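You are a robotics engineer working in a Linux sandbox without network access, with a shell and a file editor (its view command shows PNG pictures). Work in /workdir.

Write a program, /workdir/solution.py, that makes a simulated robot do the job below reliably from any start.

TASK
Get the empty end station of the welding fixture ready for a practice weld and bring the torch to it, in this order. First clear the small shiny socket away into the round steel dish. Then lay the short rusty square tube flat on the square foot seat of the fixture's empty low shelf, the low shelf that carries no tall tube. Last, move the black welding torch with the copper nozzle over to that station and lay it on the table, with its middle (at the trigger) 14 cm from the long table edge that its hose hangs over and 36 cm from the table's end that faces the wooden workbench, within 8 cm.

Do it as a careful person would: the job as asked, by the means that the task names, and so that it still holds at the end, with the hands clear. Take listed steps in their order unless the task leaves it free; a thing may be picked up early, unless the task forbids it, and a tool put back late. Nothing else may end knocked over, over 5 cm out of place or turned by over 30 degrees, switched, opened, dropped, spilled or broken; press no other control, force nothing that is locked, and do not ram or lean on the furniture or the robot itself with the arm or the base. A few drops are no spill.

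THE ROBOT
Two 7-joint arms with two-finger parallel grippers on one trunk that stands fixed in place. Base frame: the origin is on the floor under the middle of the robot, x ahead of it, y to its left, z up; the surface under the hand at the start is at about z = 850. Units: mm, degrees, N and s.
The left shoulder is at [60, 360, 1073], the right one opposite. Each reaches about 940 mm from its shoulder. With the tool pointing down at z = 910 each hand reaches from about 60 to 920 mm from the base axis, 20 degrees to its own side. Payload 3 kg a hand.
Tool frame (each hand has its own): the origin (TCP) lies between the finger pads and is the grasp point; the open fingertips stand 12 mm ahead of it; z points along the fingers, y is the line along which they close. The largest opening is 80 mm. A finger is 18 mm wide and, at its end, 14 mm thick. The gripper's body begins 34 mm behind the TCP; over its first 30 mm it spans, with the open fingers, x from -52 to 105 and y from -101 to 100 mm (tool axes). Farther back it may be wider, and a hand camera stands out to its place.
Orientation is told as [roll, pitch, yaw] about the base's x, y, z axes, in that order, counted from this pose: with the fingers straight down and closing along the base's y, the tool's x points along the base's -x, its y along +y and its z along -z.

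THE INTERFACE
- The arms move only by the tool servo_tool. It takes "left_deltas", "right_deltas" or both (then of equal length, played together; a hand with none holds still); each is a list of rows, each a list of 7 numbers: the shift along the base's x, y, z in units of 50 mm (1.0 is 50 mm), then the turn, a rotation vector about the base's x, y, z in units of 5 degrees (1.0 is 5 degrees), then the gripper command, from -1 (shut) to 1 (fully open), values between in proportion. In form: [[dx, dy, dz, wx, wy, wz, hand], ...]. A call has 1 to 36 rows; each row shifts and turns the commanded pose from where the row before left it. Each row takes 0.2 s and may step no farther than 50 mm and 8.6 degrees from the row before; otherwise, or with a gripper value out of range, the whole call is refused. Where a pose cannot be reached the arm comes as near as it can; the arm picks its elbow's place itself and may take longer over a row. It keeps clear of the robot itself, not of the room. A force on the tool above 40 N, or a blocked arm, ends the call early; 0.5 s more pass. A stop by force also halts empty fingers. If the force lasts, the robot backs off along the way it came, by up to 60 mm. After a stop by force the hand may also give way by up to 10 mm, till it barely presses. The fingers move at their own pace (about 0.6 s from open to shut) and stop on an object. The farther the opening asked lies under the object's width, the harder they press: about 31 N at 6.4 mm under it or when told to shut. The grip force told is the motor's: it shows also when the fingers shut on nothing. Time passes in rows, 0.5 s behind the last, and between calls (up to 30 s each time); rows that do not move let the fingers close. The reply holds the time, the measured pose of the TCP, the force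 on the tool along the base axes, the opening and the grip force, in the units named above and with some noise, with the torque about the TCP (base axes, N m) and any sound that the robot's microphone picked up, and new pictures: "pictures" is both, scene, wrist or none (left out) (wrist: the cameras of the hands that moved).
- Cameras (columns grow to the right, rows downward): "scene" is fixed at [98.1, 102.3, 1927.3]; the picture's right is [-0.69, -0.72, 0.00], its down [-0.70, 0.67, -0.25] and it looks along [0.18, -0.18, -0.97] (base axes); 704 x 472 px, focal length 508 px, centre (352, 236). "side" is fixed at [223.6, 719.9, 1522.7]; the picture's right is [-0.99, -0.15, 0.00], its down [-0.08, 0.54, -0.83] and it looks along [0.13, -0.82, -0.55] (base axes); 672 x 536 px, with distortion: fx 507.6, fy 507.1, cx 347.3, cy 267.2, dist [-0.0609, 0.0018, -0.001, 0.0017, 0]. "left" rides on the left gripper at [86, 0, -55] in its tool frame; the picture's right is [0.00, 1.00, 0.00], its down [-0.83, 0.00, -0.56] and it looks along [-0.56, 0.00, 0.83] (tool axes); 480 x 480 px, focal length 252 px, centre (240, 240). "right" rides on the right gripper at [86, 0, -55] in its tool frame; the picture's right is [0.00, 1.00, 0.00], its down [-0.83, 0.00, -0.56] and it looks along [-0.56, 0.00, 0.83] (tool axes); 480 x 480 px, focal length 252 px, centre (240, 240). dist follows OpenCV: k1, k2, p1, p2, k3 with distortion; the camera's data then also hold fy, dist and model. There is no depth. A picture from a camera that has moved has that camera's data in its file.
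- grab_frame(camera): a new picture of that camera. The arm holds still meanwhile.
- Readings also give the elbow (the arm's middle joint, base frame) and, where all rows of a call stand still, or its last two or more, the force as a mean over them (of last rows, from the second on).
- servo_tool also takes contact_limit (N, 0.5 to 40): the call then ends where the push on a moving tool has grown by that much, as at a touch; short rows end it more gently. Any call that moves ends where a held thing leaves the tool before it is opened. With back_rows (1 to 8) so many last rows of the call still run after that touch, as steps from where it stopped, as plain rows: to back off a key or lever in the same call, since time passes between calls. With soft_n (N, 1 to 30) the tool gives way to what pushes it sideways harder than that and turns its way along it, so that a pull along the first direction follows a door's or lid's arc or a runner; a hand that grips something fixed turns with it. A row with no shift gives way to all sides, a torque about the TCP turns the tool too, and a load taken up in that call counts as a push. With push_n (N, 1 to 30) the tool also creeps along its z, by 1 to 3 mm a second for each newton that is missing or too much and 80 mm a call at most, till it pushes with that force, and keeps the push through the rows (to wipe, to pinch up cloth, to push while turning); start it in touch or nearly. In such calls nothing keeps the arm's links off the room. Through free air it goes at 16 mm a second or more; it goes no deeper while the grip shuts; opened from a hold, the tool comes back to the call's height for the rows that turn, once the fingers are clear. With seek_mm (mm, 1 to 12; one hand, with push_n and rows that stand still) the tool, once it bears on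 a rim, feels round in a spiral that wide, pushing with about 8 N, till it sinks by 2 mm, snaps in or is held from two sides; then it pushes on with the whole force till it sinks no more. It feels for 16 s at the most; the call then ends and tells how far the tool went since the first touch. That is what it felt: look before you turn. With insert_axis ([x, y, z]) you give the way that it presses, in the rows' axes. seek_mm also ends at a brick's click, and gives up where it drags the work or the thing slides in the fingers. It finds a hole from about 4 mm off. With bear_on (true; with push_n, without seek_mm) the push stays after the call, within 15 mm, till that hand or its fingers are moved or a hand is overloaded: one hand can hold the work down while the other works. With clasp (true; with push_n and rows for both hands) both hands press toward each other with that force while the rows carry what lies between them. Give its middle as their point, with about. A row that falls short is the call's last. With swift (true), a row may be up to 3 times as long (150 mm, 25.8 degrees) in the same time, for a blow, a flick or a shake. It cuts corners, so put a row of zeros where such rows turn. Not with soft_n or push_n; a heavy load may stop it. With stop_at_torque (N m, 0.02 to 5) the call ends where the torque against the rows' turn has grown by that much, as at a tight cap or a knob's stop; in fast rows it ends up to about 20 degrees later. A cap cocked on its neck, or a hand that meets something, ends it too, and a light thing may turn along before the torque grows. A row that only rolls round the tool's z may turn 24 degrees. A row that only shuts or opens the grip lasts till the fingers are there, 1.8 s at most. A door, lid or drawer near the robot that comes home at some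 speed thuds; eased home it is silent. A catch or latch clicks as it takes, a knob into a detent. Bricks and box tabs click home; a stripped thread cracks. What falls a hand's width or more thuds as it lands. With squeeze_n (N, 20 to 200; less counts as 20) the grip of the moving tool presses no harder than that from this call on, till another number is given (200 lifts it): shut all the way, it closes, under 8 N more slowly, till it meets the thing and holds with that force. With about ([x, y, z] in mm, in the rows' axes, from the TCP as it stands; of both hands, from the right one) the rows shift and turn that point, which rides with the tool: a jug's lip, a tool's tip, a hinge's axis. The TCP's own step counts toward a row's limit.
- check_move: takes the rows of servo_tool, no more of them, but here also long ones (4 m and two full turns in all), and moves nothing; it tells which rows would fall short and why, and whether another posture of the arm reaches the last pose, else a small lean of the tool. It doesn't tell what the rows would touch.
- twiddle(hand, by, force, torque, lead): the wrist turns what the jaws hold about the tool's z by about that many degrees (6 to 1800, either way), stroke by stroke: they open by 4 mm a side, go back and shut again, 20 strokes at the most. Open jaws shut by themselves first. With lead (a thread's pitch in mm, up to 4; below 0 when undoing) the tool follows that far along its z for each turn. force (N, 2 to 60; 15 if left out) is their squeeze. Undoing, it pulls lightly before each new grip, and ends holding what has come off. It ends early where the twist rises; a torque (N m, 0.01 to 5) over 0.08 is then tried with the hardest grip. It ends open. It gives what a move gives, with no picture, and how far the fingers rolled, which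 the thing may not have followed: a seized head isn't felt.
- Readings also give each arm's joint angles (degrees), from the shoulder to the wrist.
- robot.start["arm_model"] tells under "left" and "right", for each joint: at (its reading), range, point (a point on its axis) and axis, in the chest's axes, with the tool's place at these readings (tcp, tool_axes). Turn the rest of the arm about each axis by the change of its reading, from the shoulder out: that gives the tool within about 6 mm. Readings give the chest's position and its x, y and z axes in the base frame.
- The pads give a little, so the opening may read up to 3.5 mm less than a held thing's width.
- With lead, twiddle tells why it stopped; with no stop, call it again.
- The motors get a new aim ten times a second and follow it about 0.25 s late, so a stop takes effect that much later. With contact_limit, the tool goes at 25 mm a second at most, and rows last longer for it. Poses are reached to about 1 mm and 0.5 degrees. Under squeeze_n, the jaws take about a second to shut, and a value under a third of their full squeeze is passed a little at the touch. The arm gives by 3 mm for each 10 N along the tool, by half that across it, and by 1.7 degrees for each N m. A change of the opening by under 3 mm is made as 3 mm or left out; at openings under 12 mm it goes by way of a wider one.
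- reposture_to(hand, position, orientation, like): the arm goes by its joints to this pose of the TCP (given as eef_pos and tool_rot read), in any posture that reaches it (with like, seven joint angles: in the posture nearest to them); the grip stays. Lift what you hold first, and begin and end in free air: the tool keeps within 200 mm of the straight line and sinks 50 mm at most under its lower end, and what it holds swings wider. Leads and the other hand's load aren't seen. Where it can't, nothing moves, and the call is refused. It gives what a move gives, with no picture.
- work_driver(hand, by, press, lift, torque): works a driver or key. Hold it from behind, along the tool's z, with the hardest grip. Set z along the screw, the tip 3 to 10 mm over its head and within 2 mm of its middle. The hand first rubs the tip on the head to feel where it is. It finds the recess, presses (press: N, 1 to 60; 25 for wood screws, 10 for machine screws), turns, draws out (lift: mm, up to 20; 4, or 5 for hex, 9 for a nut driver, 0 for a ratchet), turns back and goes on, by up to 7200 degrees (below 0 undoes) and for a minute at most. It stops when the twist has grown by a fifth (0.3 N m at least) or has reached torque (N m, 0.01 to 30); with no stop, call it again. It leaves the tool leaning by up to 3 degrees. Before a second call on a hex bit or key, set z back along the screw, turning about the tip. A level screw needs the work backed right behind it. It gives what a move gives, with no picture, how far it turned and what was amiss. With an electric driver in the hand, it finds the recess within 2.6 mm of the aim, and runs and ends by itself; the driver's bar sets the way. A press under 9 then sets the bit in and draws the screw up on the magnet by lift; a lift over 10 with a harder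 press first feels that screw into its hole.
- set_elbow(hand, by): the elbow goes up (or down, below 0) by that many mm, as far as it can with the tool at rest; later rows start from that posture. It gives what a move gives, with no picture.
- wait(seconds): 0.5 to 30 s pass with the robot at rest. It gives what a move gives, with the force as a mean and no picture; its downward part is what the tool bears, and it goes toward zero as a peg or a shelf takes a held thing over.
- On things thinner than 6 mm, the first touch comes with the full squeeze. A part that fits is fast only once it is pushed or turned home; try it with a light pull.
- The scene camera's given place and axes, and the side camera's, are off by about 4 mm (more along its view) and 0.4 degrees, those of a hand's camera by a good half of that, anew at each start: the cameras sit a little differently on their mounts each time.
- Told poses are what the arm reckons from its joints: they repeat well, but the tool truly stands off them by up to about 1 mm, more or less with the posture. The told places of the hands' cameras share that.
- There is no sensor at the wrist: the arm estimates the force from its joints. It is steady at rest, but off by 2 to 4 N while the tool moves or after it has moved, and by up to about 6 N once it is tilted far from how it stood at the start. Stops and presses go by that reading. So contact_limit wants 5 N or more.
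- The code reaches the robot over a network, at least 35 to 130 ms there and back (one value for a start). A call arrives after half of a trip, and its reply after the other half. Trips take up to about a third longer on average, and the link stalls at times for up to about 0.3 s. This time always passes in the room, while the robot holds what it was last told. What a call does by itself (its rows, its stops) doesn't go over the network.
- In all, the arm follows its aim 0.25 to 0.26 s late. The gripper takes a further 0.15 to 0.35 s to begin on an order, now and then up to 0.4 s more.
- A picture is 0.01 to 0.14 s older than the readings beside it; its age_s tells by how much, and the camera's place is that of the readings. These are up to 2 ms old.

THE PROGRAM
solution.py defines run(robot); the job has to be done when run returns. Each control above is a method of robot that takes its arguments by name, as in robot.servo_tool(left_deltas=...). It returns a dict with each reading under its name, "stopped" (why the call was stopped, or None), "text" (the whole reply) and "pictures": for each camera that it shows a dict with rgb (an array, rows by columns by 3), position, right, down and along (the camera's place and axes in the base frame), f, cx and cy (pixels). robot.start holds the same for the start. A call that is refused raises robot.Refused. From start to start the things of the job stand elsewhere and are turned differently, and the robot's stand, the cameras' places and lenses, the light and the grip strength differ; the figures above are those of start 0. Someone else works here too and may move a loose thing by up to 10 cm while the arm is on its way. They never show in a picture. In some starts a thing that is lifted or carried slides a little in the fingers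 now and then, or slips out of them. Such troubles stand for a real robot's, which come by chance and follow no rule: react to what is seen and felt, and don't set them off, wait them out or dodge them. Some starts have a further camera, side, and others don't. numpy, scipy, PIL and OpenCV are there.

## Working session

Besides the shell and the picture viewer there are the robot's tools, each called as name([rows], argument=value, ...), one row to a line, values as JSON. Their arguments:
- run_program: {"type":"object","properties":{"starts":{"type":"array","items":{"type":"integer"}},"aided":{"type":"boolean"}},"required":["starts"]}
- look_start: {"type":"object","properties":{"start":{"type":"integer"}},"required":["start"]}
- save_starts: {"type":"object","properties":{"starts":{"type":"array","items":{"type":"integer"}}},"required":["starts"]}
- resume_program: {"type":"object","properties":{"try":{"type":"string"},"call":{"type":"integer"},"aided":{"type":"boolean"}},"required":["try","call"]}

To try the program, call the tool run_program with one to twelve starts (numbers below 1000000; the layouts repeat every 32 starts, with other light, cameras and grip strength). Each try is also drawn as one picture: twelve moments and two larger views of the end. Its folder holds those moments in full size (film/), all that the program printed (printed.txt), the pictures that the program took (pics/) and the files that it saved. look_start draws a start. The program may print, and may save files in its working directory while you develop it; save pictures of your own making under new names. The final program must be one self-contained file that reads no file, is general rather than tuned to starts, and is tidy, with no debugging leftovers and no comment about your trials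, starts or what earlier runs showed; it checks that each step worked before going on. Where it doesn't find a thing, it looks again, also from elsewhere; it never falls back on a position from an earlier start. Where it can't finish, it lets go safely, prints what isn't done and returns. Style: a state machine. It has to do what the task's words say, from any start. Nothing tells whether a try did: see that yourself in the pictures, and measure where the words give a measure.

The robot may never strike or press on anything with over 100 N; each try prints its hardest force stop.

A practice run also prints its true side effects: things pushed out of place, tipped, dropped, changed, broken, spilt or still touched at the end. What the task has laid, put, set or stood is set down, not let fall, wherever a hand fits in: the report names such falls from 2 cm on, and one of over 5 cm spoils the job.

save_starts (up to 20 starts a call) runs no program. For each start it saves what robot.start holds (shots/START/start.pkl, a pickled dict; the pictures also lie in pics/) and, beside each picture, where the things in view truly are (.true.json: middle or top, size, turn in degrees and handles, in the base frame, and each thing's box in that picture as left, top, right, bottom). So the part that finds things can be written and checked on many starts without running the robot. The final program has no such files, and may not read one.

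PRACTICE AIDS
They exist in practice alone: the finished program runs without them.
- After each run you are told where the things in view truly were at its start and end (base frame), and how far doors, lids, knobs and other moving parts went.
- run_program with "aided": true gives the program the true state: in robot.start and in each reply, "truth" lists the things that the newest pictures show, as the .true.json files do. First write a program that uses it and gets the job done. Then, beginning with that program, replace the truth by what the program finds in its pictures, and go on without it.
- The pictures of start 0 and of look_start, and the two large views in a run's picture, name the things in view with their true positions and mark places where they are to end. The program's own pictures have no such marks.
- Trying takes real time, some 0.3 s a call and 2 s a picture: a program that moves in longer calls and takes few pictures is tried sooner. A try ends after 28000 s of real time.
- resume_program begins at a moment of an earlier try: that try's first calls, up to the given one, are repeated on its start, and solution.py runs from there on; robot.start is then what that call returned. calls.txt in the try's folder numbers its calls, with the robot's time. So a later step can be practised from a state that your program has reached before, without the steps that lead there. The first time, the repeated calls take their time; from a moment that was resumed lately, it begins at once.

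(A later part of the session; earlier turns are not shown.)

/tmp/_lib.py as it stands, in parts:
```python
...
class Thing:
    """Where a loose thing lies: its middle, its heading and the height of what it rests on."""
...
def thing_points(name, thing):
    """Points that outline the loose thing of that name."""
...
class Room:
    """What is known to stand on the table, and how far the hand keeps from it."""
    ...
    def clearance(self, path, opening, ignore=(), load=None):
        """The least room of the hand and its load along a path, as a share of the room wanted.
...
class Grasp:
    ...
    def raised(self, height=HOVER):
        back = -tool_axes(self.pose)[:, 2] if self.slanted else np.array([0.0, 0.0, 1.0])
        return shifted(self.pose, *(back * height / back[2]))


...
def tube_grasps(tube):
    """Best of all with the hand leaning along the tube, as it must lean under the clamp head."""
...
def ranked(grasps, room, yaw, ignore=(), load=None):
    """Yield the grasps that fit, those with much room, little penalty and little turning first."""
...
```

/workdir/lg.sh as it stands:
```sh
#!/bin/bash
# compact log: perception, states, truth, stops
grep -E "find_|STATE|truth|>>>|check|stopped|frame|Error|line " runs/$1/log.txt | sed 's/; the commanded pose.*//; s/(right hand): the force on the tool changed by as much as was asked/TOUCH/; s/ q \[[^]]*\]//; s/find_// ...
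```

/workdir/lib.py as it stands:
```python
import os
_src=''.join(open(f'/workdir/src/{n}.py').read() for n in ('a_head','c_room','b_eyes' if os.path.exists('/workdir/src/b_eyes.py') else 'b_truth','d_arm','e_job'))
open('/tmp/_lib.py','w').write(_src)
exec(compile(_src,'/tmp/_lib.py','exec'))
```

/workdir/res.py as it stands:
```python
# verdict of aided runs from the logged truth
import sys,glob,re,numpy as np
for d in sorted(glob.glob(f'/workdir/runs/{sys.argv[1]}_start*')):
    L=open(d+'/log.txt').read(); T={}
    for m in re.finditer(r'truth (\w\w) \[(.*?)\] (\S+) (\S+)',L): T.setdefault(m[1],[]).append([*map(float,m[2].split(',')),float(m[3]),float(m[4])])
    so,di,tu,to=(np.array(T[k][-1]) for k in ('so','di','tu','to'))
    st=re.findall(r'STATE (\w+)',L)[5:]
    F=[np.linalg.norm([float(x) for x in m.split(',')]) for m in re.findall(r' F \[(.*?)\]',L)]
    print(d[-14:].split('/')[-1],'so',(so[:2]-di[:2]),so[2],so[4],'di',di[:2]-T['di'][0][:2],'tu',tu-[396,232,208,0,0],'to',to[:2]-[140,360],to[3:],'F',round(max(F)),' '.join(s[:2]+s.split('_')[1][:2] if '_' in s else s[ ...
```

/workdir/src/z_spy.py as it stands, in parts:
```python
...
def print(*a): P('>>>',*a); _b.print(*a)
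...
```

View /workdir/runs/011_start95/film.png

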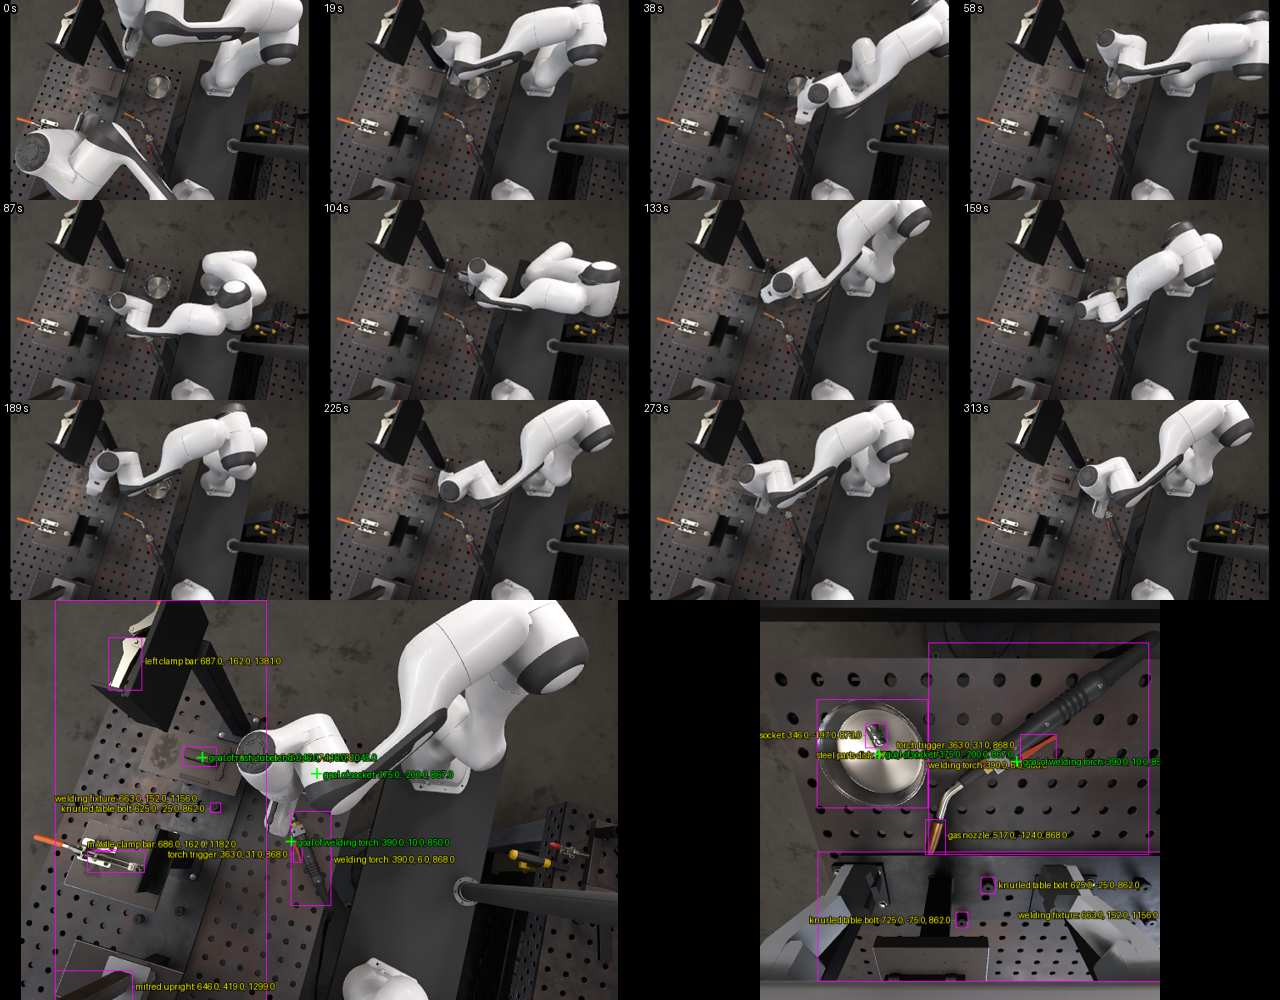

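run_program(starts=[96,97,99,101,102,103,104,106,107,108], aided=true)

```text
start 96: the program ran to its end; ended at 277 s after 167 calls; force stops 0; side effects: none; picture: runs/012_start96/film.png
truly, at the start (base frame, mm): socket middle [294.0, -136.0, 864.0], turned 19.0 degrees; steel parts dish middle [350.0, -258.0, 871.0], turned 24.0 degrees; rusty tube end middle [363.0, -46.0, 863.0], turned 51.0 degrees; left foot seat top [646.0, -118.0, 1045.0], turned 90.0 degrees; welding torch middle [350.0, 130.0, 868.0], turned 77.0 degrees; welding table rear corner top [385.0, -140.0, 850.0], turned 90.0 degrees; middle clamp bar middle [686.0, 162.0, 1182.0], turned to 0.0 degrees (shut -1.0, open 82.0); welding fixture middle [663.0, 152.0, 1156.0], turned 90.0 degrees; mitred upright middle [646.0, 419.0, 1299.0], turned -90.0 degrees; middle clamp lever middle [822.0, 162.0, 1168.0], turned to -0.0 degrees (shut 0.0, open 58.0); gas nozzle middle [484.0, 8.0, 872.0], turned 77.0 degrees; foot plate middle [641.0, 426.0, 1048.0], turned 90.0 degrees; torch trigger middle [321.0, 154.0, 867.0], slid to -0.0 (shut 0.0, open 5.0)
truly, at the end (base frame, mm): socket middle [371.0, -251.0, 878.0], turned 17.0 degrees; steel parts dish middle [350.0, -258.0, 871.0], turned 24.0 degrees; rusty tube end middle [648.0, -117.0, 1058.0], turned -180.0 degrees; left foot seat top [646.0, -118.0, 1045.0], turned 90.0 degrees; welding torch middle [401.0, 14.0, 868.0], turned 73.0 degrees; welding table rear corner top [385.0, -140.0, 850.0], turned 90.0 degrees; torch trigger middle [374.0, 40.0, 868.0], slid to -0.0 (shut 0.0, open 5.0); gas nozzle middle [526.0, -117.0, 868.0], turned 73.0 degrees; knurled table bolt middle [625.0, -25.0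, 862.0], turned 90.0 degrees; welding fixture middle [663.0, 152.0, 1156.0], turned 90.0 degrees; mitred upright middle [646.0, 419.0, 1299.0], turned -90.0 degrees; middle clamp bar middle [686.0, 162.0, 1182.0], turned to -0.0 degrees (shut -1.0, open 82.0); knurled table bolt middle [725.0, -75.0, 862.0], turned 90.0 degrees; foot plate middle [641.0, 426.0, 1048.0], turned 90.0 degrees
truly, parts that move: middle clamp bar turns from -1 (shut) to 82 (open) degrees: 0 at the start, 0 to 0 on the way, -0 at the end; middle clamp lever turns from 0 (shut) to 58 (open) degrees: -0 at the start, -0 to -0 on the way, -0 at the end; torch trigger slides from 0 (shut) to 5 (open) mm: -0 at the start, -0 to -0 on the way, -0 at the end
Done.

start 97: the program ran to its end; ended at 298 s after 179 calls; force stops 0; side effects: none; picture: runs/012_start97/film.png
truly, at the start (base frame, mm): socket middle [535.0, 35.0, 864.0], turned 34.0 degrees; steel parts dish middle [428.0, -223.0, 871.0], turned -135.0 degrees; rusty tube end middle [424.0, -55.0, 863.0], turned -48.0 degrees; left foot seat top [696.0, -68.0, 1045.0], turned 90.0 degrees; welding torch middle [413.0, 204.0, 868.0], turned 90.0 degrees; welding table rear corner top [435.0, -90.0, 850.0], turned 90.0 degrees; left push clamp lever middle [729.0, -136.0, 1336.0], turned to 98.0 degrees (shut 0.0, open 98.0); left clamp bar middle [737.0, -112.0, 1381.0], turned to 0.0 degrees (shut -1.0, open 82.0); middle clamp bar middle [736.0, 212.0, 1182.0], turned to 0.0 degrees (shut -1.0, open 82.0); welding fixture middle [713.0, 202.0, 1156.0], turned 90.0 degrees; mitred upright middle [696.0, 469.0, 1299.0], turned -90.0 degrees; middle clamp lever middle [872.0, 212.0, 1168.0],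 turned to -0.0 degrees (shut 0.0, open 58.0); torch trigger middle [380.0, 221.0, 867.0], slid to -0.0 (shut 0.0, open 5.0); gas nozzle middle [571.0, 114.0, 872.0], turned 90.0 degrees
truly, at the end (base frame, mm): socket middle [428.0, -224.0, 878.0], turned 29.0 degrees; steel parts dish middle [428.0, -223.0, 871.0], turned -134.0 degrees; rusty tube end middle [697.0, -68.0, 1058.0], turned 180.0 degrees; left foot seat top [696.0, -68.0, 1045.0], turned 90.0 degrees; welding torch middle [441.0, 56.0, 868.0], turned 73.0 degrees; welding table rear corner top [435.0, -90.0, 850.0], turned 90.0 degrees; torch trigger middle [414.0, 81.0, 868.0], slid to -0.0 (shut 0.0, open 5.0); gas nozzle middle [567.0, -75.0, 868.0], turned 73.0 degrees; knurled table bolt middle [675.0, 25.0, 862.0], turned 90.0 degrees; welding fixture middle [713.0, 202.0, 1156.0], turned 90.0 degrees; left push clamp lever middle [729.0, -136.0, 1336.0], turned to 98.0 degrees (shut 0.0, open 98.0); middle clamp bar middle [736.0, 212.0, 1182.0], turned to -0.0 degrees (shut -1.0, open 82.0); mitred upright middle [696.0, 469.0, 1299.0], turned -90.0 degrees; left clamp bar middle [737.0, -112.0, 1381.0], turned to -0.0 degrees (shut -1.0, open 82.0); knurled table bolt middle [775.0, -25.0, 862.0], turned 90.0 degrees
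truly, parts that move: left push clamp lever turns from 0 (shut) to 98 (open) degrees: 98 at the start, 98 to 98 on the way, 98 at the end; left clamp bar turns from -1 (shut) to 82 (open) degrees: 0 at the start, 0 to 0 on the way, -0 at the end; middle clamp bar turns from -1 (shut) to 82 (open) degrees: 0 at the start, 0 to 0 on the way, -0 at the end; middle clamp lever turns from 0 (shut) to 58 (open) degrees: -0 at the start, -0 to -0 on the way, -0 at the end; torch trigger slides from 0 (shut) to 5 (open) mm: -0 at the start, -0 to -0 on the way, -0 at the end
Done.

start 99: the program ran to its end; ended at 286 s after 168 calls; force stops 0; side effects: none; picture: runs/012_start99/film.png
truly, at the start (base frame, mm): socket middle [513.0, 36.0, 864.0], turned 28.0 degrees; steel parts dish middle [448.0, -240.0, 871.0], turned 4.0 degrees; rusty tube end middle [329.0, -75.0, 863.0], turned 158.0 degrees; left foot seat top [696.0, -68.0, 1045.0], turned 90.0 degrees; welding torch middle [413.0, 204.0, 868.0], turned 90.0 degrees; welding table rear corner top [435.0, -90.0, 850.0], turned 90.0 degrees; middle clamp bar middle [736.0, 212.0, 1182.0], turned to 0.0 degrees (shut -1.0, open 82.0); mitred upright middle [696.0, 469.0, 1299.0], turned -90.0 degrees; left clamp lever middle [721.0, -246.0, 1381.0], turned to -0.0 degrees (shut 0.0, open 58.0); welding fixture middle [713.0, 202.0, 1156.0], turned 90.0 degrees; left clamp bar middle [737.0, -112.0, 1381.0], turned to 0.0 degrees (shut -1.0, open 82.0); foot plate middle [691.0, 476.0, 1048.0], turned 90.0 degrees; middle clamp lever middle [872.0, 212.0, 1168.0], turned to -0.0 degrees (shut 0.0, open 58.0); knurled table bolt middle [675.0, 325.0, 862.0], turned 90.0 degrees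; gas nozzle middle [571.0, 115.0, 872.0], turned 90.0 degrees; knurled table bolt middle [775.0, 375.0, 862.0], turned 90.0 degrees
truly, at the end (base frame, mm): socket middle [448.0, -241.0, 878.0], turned 28.0 degrees; steel parts dish middle [448.0, -240.0, 871.0], turned 4.0 degrees; rusty tube end middle [697.0, -67.0, 1058.0], turned 0.0 degrees; left foot seat top [696.0, -68.0, 1045.0], turned 90.0 degrees; welding torch middle [440.0, 56.0, 868.0], turned 74.0 degrees; welding table rear corner top [435.0, -90.0, 850.0], turned 90.0 degrees; torch trigger middle [413.0, 82.0, 868.0], slid to -0.0 (shut 0.0, open 5.0); gas nozzle middle [567.0, -74.0, 868.0], turned 74.0 degrees; knurled table bolt middle [675.0, 25.0, 862.0], turned 90.0 degrees; welding fixture middle [713.0, 202.0, 1156.0], turned 90.0 degrees; middle clamp bar middle [736.0, 212.0, 1182.0], turned to -0.0 degrees (shut -1.0, open 82.0); mitred upright middle [696.0, 469.0, 1299.0], turned -90.0 degrees; left clamp bar middle [737.0, -112.0, 1381.0], turned to -0.0 degrees (shut -1.0, open 82.0); knurled table bolt middle [775.0, -25.0, 862.0], turned 90.0 degrees; left clamp lever middle [721.0, -246.0, 1381.0], turned to 0.0 degrees (shut 0.0, open 58.0)
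truly, parts that move: middle clamp bar turns from -1 (shut) to 82 (open) degrees: 0 at the start, 0 to 0 on the way, -0 at the end; left clamp lever turns from 0 (shut) to 58 (open) degrees: -0 at the start, -0 to -0 on the way, 0 at the end; left clamp bar turns from -1 (shut) to 82 (open) degrees: 0 at the start, 0 to 0 on the way, -0 at the end; middle clamp lever turns from 0 (shut) to 58 (open) degrees: -0 at the start, -0 to -0 on the way, -0 at the end; torch trigger slides from 0 (shut) to 5 (open) mm: -0 at the start, -0 to -0 on the way, -0 at the end
Done.

start 101: the program ran to its end; ended at 281 s after 171 calls; force stops 0; side effects: none; picture: runs/012_start101/film.png
truly, at the start (base frame, mm): socket middle [551.0, -31.0, 864.0], turned -63.0 degrees; steel parts dish middle [515.0, -269.0, 871.0], turned -100.0 degrees; rusty tube end middle [509.0, -95.0, 863.0], turned -75.0 degrees; left foot seat top [746.0, -118.0, 1045.0], turned 90.0 degrees; welding torch middle [463.0, 154.0, 868.0], turned 90.0 degrees; welding table rear corner top [485.0, -140.0, 850.0], turned 90.0 degrees; left push clamp plunger middle [739.0, -170.0, 1336.0], slid to 12.1 (shut -1.0, open 14.0); left push clamp lever middle [779.0, -186.0, 1336.0], turned to 98.0 degrees (shut 0.0, open 98.0); left clamp lever middle [771.0, -297.0, 1381.0], turned to -0.0 degrees (shut 0.0, open 58.0); left clamp bar middle [787.0, -162.0, 1381.0], turned to 0.0 degrees (shut -1.0, open 82.0); middle clamp bar middle [786.0, 162.0, 1182.0], turned to 0.0 degrees (shut -1.0, open 82.0); mitred upright middle [746.0, 419.0, 1299.0], turned -90.0 degrees; welding fixture middle [763.0, 152.0, 1156.0], turned 90.0 degrees; torch trigger middle [430.0, 171.0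, 867.0], slid to -0.0 (shut 0.0, open 5.0); right clamp bar middle [787.0, 460.0, 1387.0], turned to 0.0 degrees (shut -1.0, open 82.0); foot plate middle [741.0, 426.0, 1048.0], turned 90.0 degrees
truly, at the end (base frame, mm): socket middle [515.0, -270.0, 878.0], turned -61.0 degrees; steel parts dish middle [515.0, -269.0, 871.0], turned -100.0 degrees; rusty tube end middle [746.0, -118.0, 1058.0], turned -180.0 degrees; left foot seat top [746.0, -118.0, 1045.0], turned 90.0 degrees; welding torch middle [490.0, 6.0, 868.0], turned 73.0 degrees; welding table rear corner top [485.0, -140.0, 850.0], turned 90.0 degrees; torch trigger middle [463.0, 31.0, 868.0], slid to -0.0 (shut 0.0, open 5.0); gas nozzle middle [616.0, -125.0, 868.0], turned 73.0 degrees; knurled table bolt middle [725.0, -25.0, 862.0], turned 90.0 degrees; left push clamp plunger middle [739.0, -170.0, 1336.0], slid to 12.1 (shut -1.0, open 14.0); welding fixture middle [763.0, 152.0, 1156.0], turned 90.0 degrees; left push clamp lever middle [779.0, -186.0, 1336.0], turned to 98.0 degrees (shut 0.0, open 98.0); middle clamp bar middle [786.0, 162.0, 1182.0], turned to -0.0 degrees (shut -1.0, open 82.0); left clamp bar middle [787.0, -162.0, 1381.0], turned to -0.0 degrees (shut -1.0, open 82.0); knurled table bolt middle [825.0, -75.0, 862.0], turned 90.0 degrees; left clamp lever middle [771.0, -297.0, 1381.0], turned to 0.0 degrees (shut 0.0, open 58.0)
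truly, parts that move: left push clamp plunger slides from -1 (shut) to 14 (open) mm: 12.1 at the start, 12.1 to 12.1 on the way, 12.1 at the end; left push clamp lever turns from 0 (shut) to 98 (open) degrees: 98 at the start, 98 to 98 on the way, 98 at the end; left clamp lever turns from 0 (shut) to 58 (open) degrees: -0 at the start, -0 to -0 on the way, 0 at the end; left clamp bar turns from -1 (shut) to 82 (open) degrees: 0 at the start, 0 to 0 on the way, -0 at the end; middle clamp bar turns from -1 (shut) to 82 (open) degrees: 0 at the start, 0 to 0 on the way, -0 at the end; torch trigger slides from 0 (shut) to 5 (open) mm: -0 at the start, -0 to -0 on the way, -0 at the end; right clamp bar turns from -1 (shut) to 82 (open) degrees: 0 at the start, 0 to 0 on the way, 0 at the end; middle clamp lever turns from 0 (shut) to 58 (open) degrees: -0 at the start, -0 to -0 on the way, -0 at the end
Done.

start 102: the program ran to its end; ended at 374 s after 231 calls; force stops 0; side effects: none; picture: runs/012_start102/film.png
truly, at the start (base frame, mm): socket middle [326.0, -206.0, 864.0], turned -87.0 degrees; steel parts dish middle [414.0, -328.0, 871.0], turned 102.0 degrees; rusty tube end middle [507.0, -57.0, 863.0], turned -109.0 degrees; left foot seat top [696.0, -168.0, 1045.0], turned 90.0 degrees; welding torch middle [413.0, 104.0, 868.0], turned 90.0 degrees; welding table rear corner top [435.0, -190.0, 850.0], turned 90.0 degrees; middle clamp bar middle [736.0, 112.0, 1182.0], turned to 0.0 degrees (shut -1.0, open 82.0); welding fixture middle [713.0, 102.0, 1156.0], turned 90.0 degrees; mitred upright middle [696.0, 369.0, 1299.0], turned -90.0 degrees; left clamp bar middle [737.0, -212.0, 1381.0], turned to 0.0 degrees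 (shut -1.0, open 82.0); foot plate middle [691.0, 376.0, 1048.0], turned 90.0 degrees; middle clamp lever middle [872.0, 112.0, 1168.0], turned to -0.0 degrees (shut 0.0, open 58.0); torch trigger middle [380.0, 121.0, 867.0], slid to -0.0 (shut 0.0, open 5.0); gas nozzle middle [571.0, 14.0, 872.0], turned 90.0 degrees
truly, at the end (base frame, mm): socket middle [412.0, -327.0, 878.0], turned -90.0 degrees; steel parts dish middle [414.0, -328.0, 871.0], turned 102.0 degrees; rusty tube end middle [698.0, -167.0, 1058.0], turned 0.0 degrees; left foot seat top [696.0, -168.0, 1045.0], turned 90.0 degrees; welding torch middle [453.0, -36.0, 868.0], turned 73.0 degrees; welding table rear corner top [435.0, -190.0, 850.0], turned 90.0 degrees; torch trigger middle [426.0, -10.0, 868.0], slid to -0.0 (shut 0.0, open 5.0); gas nozzle middle [577.0, -168.0, 868.0], turned 73.0 degrees; knurled table bolt middle [675.0, -75.0, 862.0], turned 90.0 degrees; welding fixture middle [713.0, 102.0, 1156.0], turned 90.0 degrees; middle clamp bar middle [736.0, 112.0, 1182.0], turned to -0.0 degrees (shut -1.0, open 82.0); left clamp bar middle [737.0, -212.0, 1381.0], turned to -0.0 degrees (shut -1.0, open 82.0); knurled table bolt middle [775.0, -125.0, 862.0], turned 90.0 degrees; mitred upright middle [696.0, 369.0, 1299.0], turned -90.0 degrees
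truly, parts that move: middle clamp bar turns from -1 (shut) to 82 (open) degrees: 0 at the start, 0 to 0 on the way, -0 at the end; left clamp bar turns from -1 (shut) to 82 (open) degrees: 0 at the start, 0 to 0 on the way, -0 at the end; middle clamp lever turns from 0 (shut) to 58 (open) degrees: -0 at the start, -0 to -0 on the way, -0 at the end; torch trigger slides from 0 (shut) to 5 (open) mm: -0 at the start, -0 to -0 on the way, -0 at the end
pick_tube: the tube is not where it was seen
place_tube: the move was stopped (stopped in row 20 (right hand): the held thing left the tool; the commanded pose is now the measured one)
Done.

start 103: the program ran to its end; ended at 475 s after 297 calls; force stops 0; side effects: none; picture: runs/012_start103/film.png
truly, at the start (base frame, mm): socket middle [490.0, -141.0, 864.0], turned 126.0 degrees; steel parts dish middle [345.0, -190.0, 871.0], turned -92.0 degrees; rusty tube end middle [378.0, 50.0, 863.0], turned -39.0 degrees; left foot seat top [646.0, -18.0, 1045.0], turned 90.0 degrees; welding torch middle [355.0, 237.0, 868.0], turned 81.0 degrees; welding table rear corner top [385.0, -40.0, 850.0], turned 90.0 degrees; left clamp lever middle [671.0, -197.0, 1381.0], turned to -0.0 degrees (shut 0.0, open 58.0); left clamp bar middle [687.0, -62.0, 1381.0], turned to 0.0 degrees (shut -1.0, open 82.0); middle clamp bar middle [686.0, 262.0, 1182.0], turned to 0.0 degrees (shut -1.0, open 82.0); welding fixture middle [663.0, 252.0, 1156.0], turned 90.0 degrees; mitred upright middle [646.0, 519.0, 1299.0], turned -90.0 degrees; middle clamp lever middle [822.0, 262.0, 1168.0], turned to -0.0 degrees (shut 0.0, open 58.0)
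truly, at the end (base frame, mm): socket middle [341.0, -191.0, 872.0], turned 87.0 degrees; steel parts dish middle [345.0, -190.0, 871.0], turned -92.0 degrees; rusty tube end middle [646.0, -17.0, 1058.0], turned 0.0 degrees; left foot seat top [646.0, -18.0, 1045.0], turned 90.0 degrees; welding torch middle [390.0, 105.0, 868.0], turned 73.0 degrees; welding table rear corner top [385.0, -40.0, 850.0], turned 90.0 degrees; torch trigger middle [363.0, 130.0, 868.0], slid to -0.0 (shut 0.0, open 5.0); gas nozzle middle [516.0, -26.0, 868.0], turned 73.0 degrees; knurled table bolt middle [625.0, 75.0, 862.0], turned 90.0 degrees; mitred upright middle [646.0, 519.0, 1299.0], turned -90.0 degrees; welding fixture middle [663.0, 252.0, 1156.0], turned 90.0 degrees; middle clamp bar middle [686.0, 262.0, 1182.0], turned to -0.0 degrees (shut -1.0, open 82.0); foot plate middle [641.0, 526.0, 1048.0], turned 90.0 degrees; left clamp bar middle [687.0, -62.0, 1381.0], turned to -0.0 degrees (shut -1.0, open 82.0); knurled table bolt middle [725.0, 25.0, 862.0], turned 90.0 degrees
truly, parts that move: left clamp lever turns from 0 (shut) to 58 (open) degrees: -0 at the start, -0 to -0 on the way, 0 at the end; left clamp bar turns from -1 (shut) to 82 (open) degrees: 0 at the start, 0 to 0 on the way, -0 at the end; middle clamp bar turns from -1 (shut) to 82 (open) degrees: 0 at the start, 0 to 0 on the way, -0 at the end; middle clamp lever turns from 0 (shut) to 58 (open) degrees: -0 at the start, -0 to -0 on the way, -0 at the end; torch trigger slides from 0 (shut) to 5 (open) mm: -0 at the start, -0 to -0 on the way, -0 at the end
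pick_socket: the move was stopped (stopped in row 6 (right hand): the held thing left the tool; the commanded pose is now the measured one)
pick_tube: the move was stopped (stopped in row 6 (right hand): the held thing left the tool; the commanded pose is now the measured one)
pick_tube: the move was stopped (stopped in row 6 (right hand): the held thing left the tool; the commanded pose is now the measured one)
place_tube: the move was stopped (stopped in row 14 (right hand): the held thing left the tool; the commanded pose is now the measured one)
Done.

start 104: the program ran to its end; ended at 294 s after 168 calls; force stops 0; side effects: none; picture: runs/012_start104/film.png
truly, at the start (base frame, mm): socket middle [367.0, -126.0, 864.0], turned 48.0 degrees; steel parts dish middle [458.0, -263.0, 871.0], turned -38.0 degrees; rusty tube end middle [558.0, -74.0, 863.0], turned 35.0 degrees; left foot seat top [746.0, -118.0, 1045.0], turned 90.0 degrees; welding torch middle [463.0, 154.0, 868.0], turned 90.0 degrees; welding table rear corner top [485.0, -140.0, 850.0], turned 90.0 degrees; middle clamp bar middle [786.0, 162.0, 1182.0], turned to 0.0 degrees (shut -1.0, open 82.0); left clamp lever middle [771.0, -297.0, 1381.0], turned to -0.0 degrees (shut 0.0, open 58.0); mitred upright middle [746.0, 419.0, 1299.0], turned -90.0 degrees; left push clamp lever middle [779.0, -186.0, 1336.0], turned to 98.0 degrees (shut 0.0, open 98.0); welding fixture middle [763.0, 152.0, 1156.0], turned 90.0 degrees; left clamp bar middle [787.0, -162.0, 1381.0], turned to 0.0 degrees (shut -1.0, open 82.0); middle clamp lever middle [922.0, 162.0, 1168.0], turned to -0.0 degrees (shut 0.0, open 58.0); foot plate middle [741.0, 426.0, 1048.0], turned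 90.0 degrees; knurled table bolt middle [725.0, 275.0, 862.0], turned 90.0 degrees; gas nozzle middle [621.0, 64.0, 872.0], turned 90.0 degrees
truly, at the end (base frame, mm): socket middle [455.0, -263.0, 878.0], turned 60.0 degrees; steel parts dish middle [458.0, -263.0, 871.0], turned -38.0 degrees; rusty tube end middle [747.0, -117.0, 1058.0], turned 0.0 degrees; left foot seat top [746.0, -118.0, 1045.0], turned 90.0 degrees; welding torch middle [492.0, 3.0, 868.0], turned 73.0 degrees; welding table rear corner top [485.0, -140.0, 850.0], turned 90.0 degrees; torch trigger middle [464.0, 29.0, 868.0], slid to -0.0 (shut 0.0, open 5.0); gas nozzle middle [617.0, -128.0, 868.0], turned 73.0 degrees; knurled table bolt middle [725.0, -25.0, 862.0], turned 90.0 degrees; welding fixture middle [763.0, 152.0, 1156.0], turned 90.0 degrees; left push clamp lever middle [779.0, -186.0, 1336.0], turned to 98.0 degrees (shut 0.0, open 98.0); middle clamp bar middle [786.0, 162.0, 1182.0], turned to -0.0 degrees (shut -1.0, open 82.0); left clamp bar middle [787.0, -162.0, 1381.0], turned to -0.0 degrees (shut -1.0, open 82.0); knurled table bolt middle [825.0, -75.0, 862.0], turned 90.0 degrees; left clamp lever middle [771.0, -297.0, 1381.0], turned to 0.0 degrees (shut 0.0, open 58.0)
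truly, parts that move: middle clamp bar turns from -1 (shut) to 82 (open) degrees: 0 at the start, 0 to 0 on the way, -0 at the end; left clamp lever turns from 0 (shut) to 58 (open) degrees: -0 at the start, -0 to -0 on the way, 0 at the end; left push clamp lever turns from 0 (shut) to 98 (open) degrees: 98 at the start, 98 to 98 on the way, 98 at the end; left clamp bar turns from -1 (shut) to 82 (open) degrees: 0 at the start, 0 to 0 on the way, -0 at the end; middle clamp lever turns from 0 (shut) to 58 (open) degrees: -0 at the start, -0 to -0 on the way, -0 at the end; torch trigger slides from 0 (shut) to 5 (open) mm: -0 at the start, -0 to -0 on the way, -0 at the end
Done.

start 106: the program ran to its end; ended at 289 s after 171 calls; force stops 0; side effects: none; picture: runs/012_start106/film.png
truly, at the start (base frame, mm): socket middle [484.0, -237.0, 864.0], turned 130.0 degrees; steel parts dish middle [341.0, -228.0, 871.0], turned -94.0 degrees; rusty tube end middle [408.0, -90.0, 863.0], turned -115.0 degrees; left foot seat top [646.0, -118.0, 1045.0], turned 90.0 degrees; welding torch middle [350.0, 130.0, 868.0], turned 77.0 degrees; welding table rear corner top [385.0, -140.0, 850.0], turned 90.0 degrees; middle clamp bar middle [686.0, 162.0, 1182.0], turned to 0.0 degrees (shut -1.0, open 82.0); welding fixture middle [663.0, 152.0, 1156.0], turned 90.0 degrees; mitred upright middle [646.0, 419.0, 1299.0], turned -90.0 degrees; middle clamp lever middle [822.0, 162.0, 1168.0], turned to -0.0 degrees (shut 0.0, open 58.0)
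truly, at the end (base frame, mm): socket middle [361.0, -219.0, 878.0], turned 151.0 degrees; steel parts dish middle [341.0, -228.0, 871.0], turned -94.0 degrees; rusty tube end middle [648.0, -117.0, 1058.0], turned 0.0 degrees; left foot seat top [646.0, -118.0, 1045.0], turned 90.0 degrees; welding torch middle [402.0, 14.0, 868.0], turned 72.0 degrees; welding table rear corner top [385.0, -140.0, 850.0], turned 90.0 degrees; torch trigger middle [375.0, 40.0, 868.0], slid to -0.0 (shut 0.0, open 5.0); gas nozzle middle [525.0, -119.0, 868.0], turned 72.0 degrees; knurled table bolt middle [625.0, -25.0, 862.0], turned 90.0 degrees; welding fixture middle [663.0, 152.0, 1156.0], turned 90.0 degrees; mitred upright middle [646.0, 419.0, 1299.0], turned -90.0 degrees; middle clamp bar middle [686.0, 162.0, 1182.0], turned to -0.0 degrees (shut -1.0, open 82.0); knurled table bolt middle [725.0, -75.0, 862.0], turned 90.0 degrees; foot plate middle [641.0, 426.0, 1048.0], turned 90.0 degrees
truly, parts that move: middle clamp bar turns from -1 (shut) to 82 (open) degrees: 0 at the start, 0 to 0 on the way, -0 at the end; middle clamp lever turns from 0 (shut) to 58 (open) degrees: -0 at the start, -0 to -0 on the way, -0 at the end; torch trigger slides from 0 (shut) to 5 (open) mm: -0 at the start, -0 to -0 on the way, -0 at the end
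Done.

start 107: the program ran to its end; ended at 285 s after 168 calls; force stops 0; side effects: none; picture: runs/012_start107/film.png
truly, at the start (base frame, mm): socket middle [506.0, -82.0, 864.0], turned -156.0 degrees; steel parts dish middle [396.0, -348.0, 871.0], turned -48.0 degrees; rusty tube end middle [456.0, -156.0, 863.0], turned -40.0 degrees; left foot seat top [696.0, -218.0, 1045.0], turned 90.0 degrees; welding torch middle [413.0, 54.0, 868.0], turned 90.0 degrees; welding table rear corner top [435.0, -240.0, 850.0], turned 90.0 degrees; middle clamp bar middle [736.0, 62.0, 1182.0], turned to 0.0 degrees (shut -1.0, open 82.0); welding fixture middle [713.0, 52.0, 1156.0], turned 90.0 degrees; mitred upright middle [696.0, 319.0, 1299.0], turned -90.0 degrees; left clamp lever middle [721.0, -397.0, 1381.0], turned to -0.0 degrees (shut 0.0, open 58.0); middle clamp lever middle [872.0, 62.0, 1168.0], turned to -0.0 degrees (shut 0.0, open 58.0); left push clamp lever middle [729.0, -286.0, 1336.0], turned to 98.0 degrees (shut 0.0, open 98.0); left clamp bar middle [737.0, -262.0, 1381.0], turned to 0.0 degrees (shut -1.0, open 82.0); foot plate middle [691.0, 326.0, 1048.0], turned 90.0 degrees; gas nozzle middle [571.0, -36.0, 872.0], turned 90.0 degrees; knurled table bolt middle [675.0, 175.0, 862.0], turned 90.0 degrees
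truly, at the end (base frame, mm): socket middle [397.0, -347.0, 878.0], turned -140.0 degrees; steel parts dish middle [396.0, -348.0, 871.0], turned -48.0 degrees; rusty tube end middle [697.0, -217.0, 1058.0], turned 0.0 degrees; left foot seat top [696.0, -218.0, 1045.0], turned 90.0 degrees; welding torch middle [442.0, -95.0, 868.0], turned 74.0 degrees; welding table rear corner top [435.0, -240.0, 850.0], turned 90.0 degrees; torch trigger middle [414.0, -69.0, 868.0], slid to -0.0 (shut 0.0, open 5.0); gas nozzle middle [568.0, -225.0, 868.0], turned 74.0 degrees; knurled table bolt middle [675.0, -125.0, 862.0], turned 90.0 degrees; welding fixture middle [713.0, 52.0, 1156.0], turned 90.0 degrees; left push clamp lever middle [729.0, -286.0, 1336.0], turned to 98.0 degrees (shut 0.0, open 98.0); middle clamp bar middle [736.0, 62.0, 1182.0], turned to -0.0 degrees (shut -1.0, open 82.0); left clamp bar middle [737.0, -262.0, 1381.0], turned to -0.0 degrees (shut -1.0, open 82.0); knurled table bolt middle [775.0, -175.0, 862.0], turned 90.0 degrees; left clamp lever middle [721.0, -397.0, 1381.0], turned to 0.0 degrees (shut 0.0, open 58.0)
truly, parts that move: middle clamp bar turns from -1 (shut) to 82 (open) degrees: 0 at the start, 0 to 0 on the way, -0 at the end; left clamp lever turns from 0 (shut) to 58 (open) degrees: -0 at the start, -0 to -0 on the way, 0 at the end; middle clamp lever turns from 0 (shut) to 58 (open) degrees: -0 at the start, -0 to -0 on the way, -0 at the end; left push clamp lever turns from 0 (shut) to 98 (open) degrees: 98 at the start, 98 to 98 on the way, 98 at the end; left clamp bar turns from -1 (shut) to 82 (open) degrees: 0 at the start, 0 to 0 on the way, -0 at the end; torch trigger slides from 0 (shut) to 5 (open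) mm: -0 at the start, -0 to -0 on the way, -0 at the end
Done.

start 108: the program ran to its end; ended at 455 s after 275 calls; force stops 0; side effects: none; picture: runs/012_start108/film.png
truly, at the start (base frame, mm): socket middle [557.0, -22.0, 864.0], turned -148.0 degrees; steel parts dish middle [450.0, -261.0, 871.0], turned 128.0 degrees; rusty tube end middle [405.0, -105.0, 863.0], turned 96.0 degrees; left foot seat top [746.0, -118.0, 1045.0], turned 90.0 degrees; welding torch middle [463.0, 154.0, 868.0], turned 90.0 degrees; welding table rear corner top [485.0, -140.0, 850.0], turned 90.0 degrees; left push clamp lever middle [779.0, -186.0, 1336.0], turned to 98.0 degrees (shut 0.0, open 98.0); left clamp bar middle [787.0, -162.0, 1381.0], turned to 0.0 degrees (shut -1.0, open 82.0); middle clamp bar middle [786.0, 162.0, 1182.0], turned to 0.0 degrees (shut -1.0, open 82.0); welding fixture middle [763.0, 152.0, 1156.0], turned 90.0 degrees; mitred upright middle [746.0, 419.0, 1299.0], turned -90.0 degrees; middle clamp lever middle [922.0, 162.0, 1168.0], turned to -0.0 degrees (shut 0.0, open 58.0); torch trigger middle [430.0, 171.0, 867.0], slid to -0.0 (shut 0.0, open 5.0); gas nozzle middle [621.0, 65.0, 872.0], turned 90.0 degrees; foot plate middle [741.0, 426.0, 1048.0], turned 90.0 degrees
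truly, at the end (base frame, mm): socket middle [450.0, -261.0, 878.0], turned -148.0 degrees; steel parts dish middle [450.0, -261.0, 871.0], turned 128.0 degrees; rusty tube end middle [747.0, -117.0, 1058.0], turned -180.0 degrees; left foot seat top [746.0, -118.0, 1045.0], turned 90.0 degrees; welding torch middle [503.0, 14.0, 868.0], turned 73.0 degrees; welding table rear corner top [485.0, -140.0, 850.0], turned 90.0 degrees; torch trigger middle [476.0, 40.0, 868.0], slid to -0.0 (shut 0.0, open 5.0); gas nozzle middle [627.0, -119.0, 868.0], turned 73.0 degrees; knurled table bolt middle [725.0, -25.0, 862.0], turned 90.0 degrees; welding fixture middle [763.0, 152.0, 1156.0], turned 90.0 degrees; left push clamp lever middle [779.0, -186.0, 1336.0], turned to 98.0 degrees (shut 0.0, open 98.0); middle clamp bar middle [786.0, 162.0, 1182.0], turned to -0.0 degrees (shut -1.0, open 82.0); left clamp bar middle [787.0, -162.0, 1381.0], turned to -0.0 degrees (shut -1.0, open 82.0); knurled table bolt middle [825.0, -75.0, 862.0], turned 90.0 degrees
truly, parts that move: left push clamp lever turns from 0 (shut) to 98 (open) degrees: 98 at the start, 98 to 98 on the way, 98 at the end; left clamp bar turns from -1 (shut) to 82 (open) degrees: 0 at the start, 0 to 0 on the way, -0 at the end; middle clamp bar turns from -1 (shut) to 82 (open) degrees: 0 at the start, 0 to 0 on the way, -0 at the end; middle clamp lever turns from 0 (shut) to 58 (open) degrees: -0 at the start, -0 to -0 on the way, -0 at the end; torch trigger slides from 0 (shut) to 5 (open) mm: -0 at the start, -0 to -0 on the way, -0 at the end
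place_tube: the move was stopped (stopped in row 25 (right hand): the held thing left the tool; the commanded pose is now the measured one)
place_tube: the move was stopped (stopped in row 5 (right hand): the held thing left the tool; the commanded pose is now the measured one)
Done.
```

```bash
cd /workdir && python res.py 012
```

```text
012_start101 so [ 0. -1.] 28.0 0.0 di [0. 0.] tu [  -1.    1.    0. -180.    0.] to [ 0. -4.] [73. 90.] F 11 piso plso sur pitu pltu sur pito plto sur fin
012_start102 so [-2.  1.] 28.0 0.0 di [0. 0.] tu [2. 1. 0. 0. 0.] to [13.  4.] [73. 90.] F 10 piso plso sur pitu rec sur pitu pltu rec sur pitu pltu sur pito plto sur fin
012_start103 so [-4. -1.] 22.0 89.0 di [0. 0.] tu [0. 1. 0. 0. 0.] to [ 0. -5.] [74. 90.] F 11 piso rec sur piso plso sur pitu rec sur pitu rec sur pitu pltu rec sur pitu pltu sur pito plto sur fin
012_start104 so [-3.  0.] 28.0 0.0 di [0. 0.] tu [1. 1. 0. 0. 0.] to [ 2. -7.] [73. 92.] F 9 piso plso sur pitu pltu sur pito plto sur fin
012_start106 so [20.  9.] 28.0 0.0 di [0. 0.] tu [2. 1. 0. 0. 0.] to [12.  4.] [72. 90.] F 10 piso plso sur pitu pltu sur pito plto sur fin
012_start107 so [1. 1.] 28.0 0.0 di [0. 0.] tu [2. 0. 0. 0. 0.] to [ 2. -5.] [74. 90.] F 12 piso plso sur pitu pltu sur pito plto sur fin
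012_start108 so [0. 0.] 28.0 0.0 di [0. 0.] tu [   1.    1.    0. -180.    0.] to [13.  4.] [73. 90.] F 9 piso plso sur pitu pltu rec sur pitu pltu rec sur pitu pltu shtu sur pitu pltu sur pito plto sur fin
012_start96 so [21.  7.] 28.0 0.0 di [0. 0.] tu [  2.   1.   0. 180.   0.] to [11.  4.] [73. 90.] F 11 piso plso sur pitu pltu sur pito plto sur fin
012_start97 so [0. 0.] 28.0 0.0 di [0. 0.] tu [  1.   0.   0. 180.   0.] to [ 1. -4.] [73. 90.] F 10 piso plso sur pitu pltu sur pito plto sur fin
012_start99 so [ 0. -1.] 28.0 1.0 di [0. 0.] tu [1. 1. 0. 0. 0.] to [ 1. -4.] [74. 90.] F 10 piso plso sur pitu pltu sur pito plto sur fin
```

```bash
cd /workdir && for s in 102 103 108; do echo == $s; ./lg.sh 012_start$s 100 | sed -n '/STATE pick_socket/,/STATE pick_torch/p' | grep -B1 -A1 "left the tool\|stopped in row.*held" | grep -E "truth|stopped in" | grep -v ">>>"; done; cat > margins.py <<'E'
import sys,glob,re,numpy as np,collections
D=collections.defaultdict(list)
for pat in sys.argv[1:]:
  for d in sorted(glob.glob(f'/workdir/runs/{pat}_start*')):
    st='';T={}
    for l in open(d+'/log.txt'):
        if l.startswith('STATE'): st=l.split()[1]
        m=re.search(r'truth (\w\w) \[(.*?)\] (\S+) (\S+)',l)
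        if m: T[m[1]]=np.array([*map(float,m[2].split(','))])
        m=re.search(r"find_(\w+) (\d+) \(\[(.*?)\], (\S+), (\S+), '(\S+)'",l)
        if m:
            n=m[1]; xy=np.array([*map(float,m[3].split(','))])
            t={'seat':np.array([396,232]),'dish':T.get('di'),'tube':T.get('tu'),'torch':None}.get(n,T.get('so'))
            e=0 if t is None else np.linalg.norm(xy-t[:2])
            D[(n,m[2],m[5],st if n=='seat' else '','true' if e<12 else 'false')].append((float(m[6]),d.split('start')[1],round(e,1)))
for k in sorted(D):
    v=sorted(D[k],reverse=k[-1]=='false'); print(*k,len(v),[x[:2] for x in v[:3]],'maxerr %.1f'%max(x[2] for x in v) if k[-1]=='true' else '')
E
python margins.py 011 012
```

```text
== 102
 120 178.1 r [135.9, 293.0, 207.3] [-0.1, 27.0, 151.4] w 0.0 F [-2.4, 0.9, -0.8] stopped in row 20 (
== 103
 52 83.9 r [240.0, 109.5, 60.6] [0.4, 0.2, 15.3] w 0.0 F [-0.6, 0.5, -0.6] stopped in row 6 (right h
 123 185.2 r [128.5, 300.1, 60.3] [0.2, 27.2, -40.0] w 0.0 F [-0.5, 0.6, 1.0] stopped in row 6 (righ
 155 229.1 r [126.5, 300.3, 58.4] [-0.3, 26.9, -38.2] w 0.0 F [0.5, 0.3, -0.3] stopped in row 6 (rig
 188 277.5 r [136.0, 233.4, 120.6] [0.3, 26.7, 30.0] w 0.0 F [-1.8, -0.2, 1.0] stopped in row 14 (ri
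== 108
 94 149.9 r [106.5, 232.9, 249.8] [-0.1, 26.8, 39.6] w 0.0 F [0.0, 0.7, -1.4] stopped in row 25 (rig
 130 206.5 r [228.6, 232.7, 250.2] [0.1, 27.1, -180.0] w 0.0 F [0.5, 0.3, 1.8] stopped in row 5 (rig
dish 1 0.0  true 15 [(0.28, '107'), (0.29, '97'), (0.3, '106')] maxerr 3.0
dish 6 0.0  true 78 [(0.42, '103'), (0.42, '103'), (0.42, '103')] maxerr 2.4
lying_socket 1 0.0  true 1 [(0.33, '103')] maxerr 5.0
lying_socket 2 0.0  true 1 [(0.37, '103')] maxerr 3.5
lying_socket 6 0.0  true 1 [(0.24, '103')] maxerr 2.7
lying_socket 6 14.0  false 17 [(0.03, '97'), (0.03, '96'), (0.03, '88')] 
lying_socket 6 14.0  true 9 [(0.15, '103'), (0.15, '103'), (0.16, '103')] maxerr 2.3
seat 2 0.0 calibrate true 16 [(0.36, '79'), (0.37, '106'), (0.37, '108')] maxerr 1.5
seat 2 0.0 locate_seat true 16 [(0.36, '88'), (0.38, '99'), (0.41, '96')] maxerr 5.3
standing_socket 1 0.0  true 16 [(0.26, '102'), (0.28, '88'), (0.34, '84')] maxerr 1.4
standing_socket 2 0.0  true 16 [(0.33, '88'), (0.37, '83'), (0.51, '95')] maxerr 1.3
standing_socket 6 0.0  false 1 [(0.12, '103')] 
standing_socket 6 0.0  true 16 [(0.32, '102'), (0.43, '99'), (0.44, '73')] maxerr 0.9
standing_socket 6 14.0  false 26 [(0.09, '97'), (0.09, '96'), (0.09, '95')] 
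standing_socket 6 14.0  true 52 [(0.19, '96'), (0.19, '96'), (0.2, '107')] maxerr 0.8
torch 6 0.0  true 78 [(0.89, '84'), (0.89, '97'), (0.89, '97')] maxerr 0.0
tube 1 0.0  false 1 [(0.22, '83')] 
tube 1 0.0  true 27 [(0.46, '83'), (0.47, '108'), (0.48, '83')] maxerr 1.6
tube 2 0.0  false 1 [(0.11, '102')] 
tube 2 0.0  true 28 [(0.48, '83'), (0.48, '96'), (0.5, '83')] maxerr 1.8
tube 2 195.0  true 32 [(0.41, '83'), (0.42, '99'), (0.43, '73')] maxerr 1.6
tube 6 0.0  false 32 [(0.27, '95'), (0.27, '101'), (0.26, '97')] 
tube 6 0.0  true 46 [(0.43, '103'), (0.44, '83'), (0.45, '103')] maxerr 1.9
```

```bash
cd /workdir && for s in 102 103 108; do echo == $s; grep -B3 "r \[.*held thing left" runs/012_start$s/log.txt | grep -E "truth|held" | cut -c1-75; done
```

```text
== 102
      truth tu [136.0, 293.0, 54.0] -126.0 0
      truth tu [141.0, 286.0, 17.0] -28.0 7
   120 178.1 r [135.9, 293.0, 207.3] [-0.1, 27.0, 151.4] w 0.0 F [-2.4, 0.9
== 103
      truth so [238.0, 109.0, 14.0] 135.0 1
      truth so [208.0, 129.0, 8.0] 68.0 90
   52 83.9 r [240.0, 109.5, 60.6] [0.4, 0.2, 15.3] w 0.0 F [-0.6, 0.5, -0.6
   123 185.2 r [128.5, 300.1, 60.3] [0.2, 27.2, -40.0] w 0.0 F [-0.5, 0.6, 
   155 229.1 r [126.5, 300.3, 58.4] [-0.3, 26.9, -38.2] w 0.0 F [0.5, 0.3, 
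      truth tu [136.0, 233.0, 55.0] -38.0 1
      truth tu [143.0, 236.0, 14.0] 17.0 2
   188 277.5 r [136.0, 233.4, 120.6] [0.3, 26.7, 30.0] w 0.0 F [-1.8, -0.2,
== 108
      truth tu [107.0, 233.0, 244.0] 96.0 1
      truth tu [132.0, 312.0, 18.0] -2.0 57
   94 149.9 r [106.5, 232.9, 249.8] [-0.1, 26.8, 39.6] w 0.0 F [0.0, 0.7, -
      truth tu [168.0, 233.0, 244.0] -1.0 90
      truth tu [184.0, 198.0, 13.0] 176.0 1
   130 206.5 r [228.6, 232.7, 250.2] [0.1, 27.1, -180.0] w 0.0 F [0.5, 0.3,
```

```bash
cd /workdir && cat cover.py; cat > t_c.py <<'E'
from lib import *
import sys,time
def mk():
    R=Room(np.array([-240,90,223.]),np.array([396,232.]))
    R.things={'dish':Thing(np.array([120,90.])),'torch':Thing(np.array([66.5,503]),-36)}
    return R
R=mk()
for x in (230,250,270,290,300):
    out=[]
    for y in (130,180,230,280,330):
        s=''
        for h in range(0,180,15):
            t=Thing(np.array([x,y],float),h)
            if thing_points('tube',t)[:,0].max()>315: s+=' '; continue
            g=next(ranked(tube_grasps(t),R,0,['tube']),None)
            s+='-' if g is None else str(min(9,int(10*R.clearance([g.raised(),g.pose],g.opening,['tube']))))
        out.append(s)
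    print(x,' | '.join(out),flush=True)
E
timeout 550 python t_c.py
```

```text
import sys,time
from lib import *
from dev import load
rng=np.random.default_rng(int(sys.argv[2]) if len(sys.argv)>2 else 0)
name=sys.argv[1]
res=[]
for n in range(32):
    s,T,c=load(n); c=c+[0,0,850]
    sh=np.add(s['arm_model']['right']['point'][1],s['chest position'])-c
    for k in range(4):
        room=Room(sh,np.array([396.,232]))
        for nm,tn in {'socket':'socket','dish':'steel parts dish','tube':'rusty tube end','torch':'welding torch'}.items():
            t=T[tn]; p=np.array(t['centre'])-c
            room.things[nm]=Thing(p[:2]-turn(t['yaw']-125.6)@[36.8,30.7],t['yaw']-125.6) if nm=='torch' else Thing(p[:2],t['yaw'] if nm=='tube' else 0)
        th=room.things[name]
        if k:
            x0=th.xy.copy(); h0=th.heading
            for _ in range(100):
                a=rng.uniform(0,360); th.xy=x0+turn(a)@[rng.uniform(50,100),0]
                if name=='tube': th.heading=h0+rng.uniform(-20,20)
                P=thing_points(name,th)
                if th.xy.min()>12 and room.fixture_distance(P)>3 and room.things_distance(P,[name])>3 and np.linalg.norm(th.xy-room.things['dish'].xy)>80: break
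        if name=='tube': room.things['socket']=Thing(room.things['dish'].xy,0,14)
        t0=time.time(); g=None
        home=camera_pose(140,110,290,0,11)
        for cand in itertools.islice(ranked({'socket':socket_grasps,'tube':tube_grasps}[name](th),room,0,[name]),25):
            try: room.route(home,cand.raised(),cand.opening); g=cand; break
            except Setback: pass
        r=room.clearance([g.raised(),g.pose],g.opening,[name]) if g else -1
        res.append((k,r,g.pose[4] if g else 99))
        if r<0.55 or (name=='tube' and k==0 and g.pose[4]!=27): print(n,k,th.xy.round(),round(th.heading),'room %.2f'%r,g and (g.pose[3:].round(),g.opening,g.slanted),'%.1fs'%(time.time()-t0))
res=np.array(res)
for k in (0,1):
    m=(res[:,0]>0)==k; print(k,dict(zip(*[x.tolist() for x in np.unique(res[m,2],return_counts=True)])))
230 999998727799 | 999966672789 | 999999999999 | 999997999999 | 999999997999
250 999933669685 | 697533766799 | 999985688999 | 999985479999 | 999977757799
270 797762332845 | 694343145599 | 999734279999 | 999953289999 | 687674399998
290      ---     |      ---     |      ---     |      ---     |      ---    
300       -      |       -      |       -      |       -      |       -     
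```

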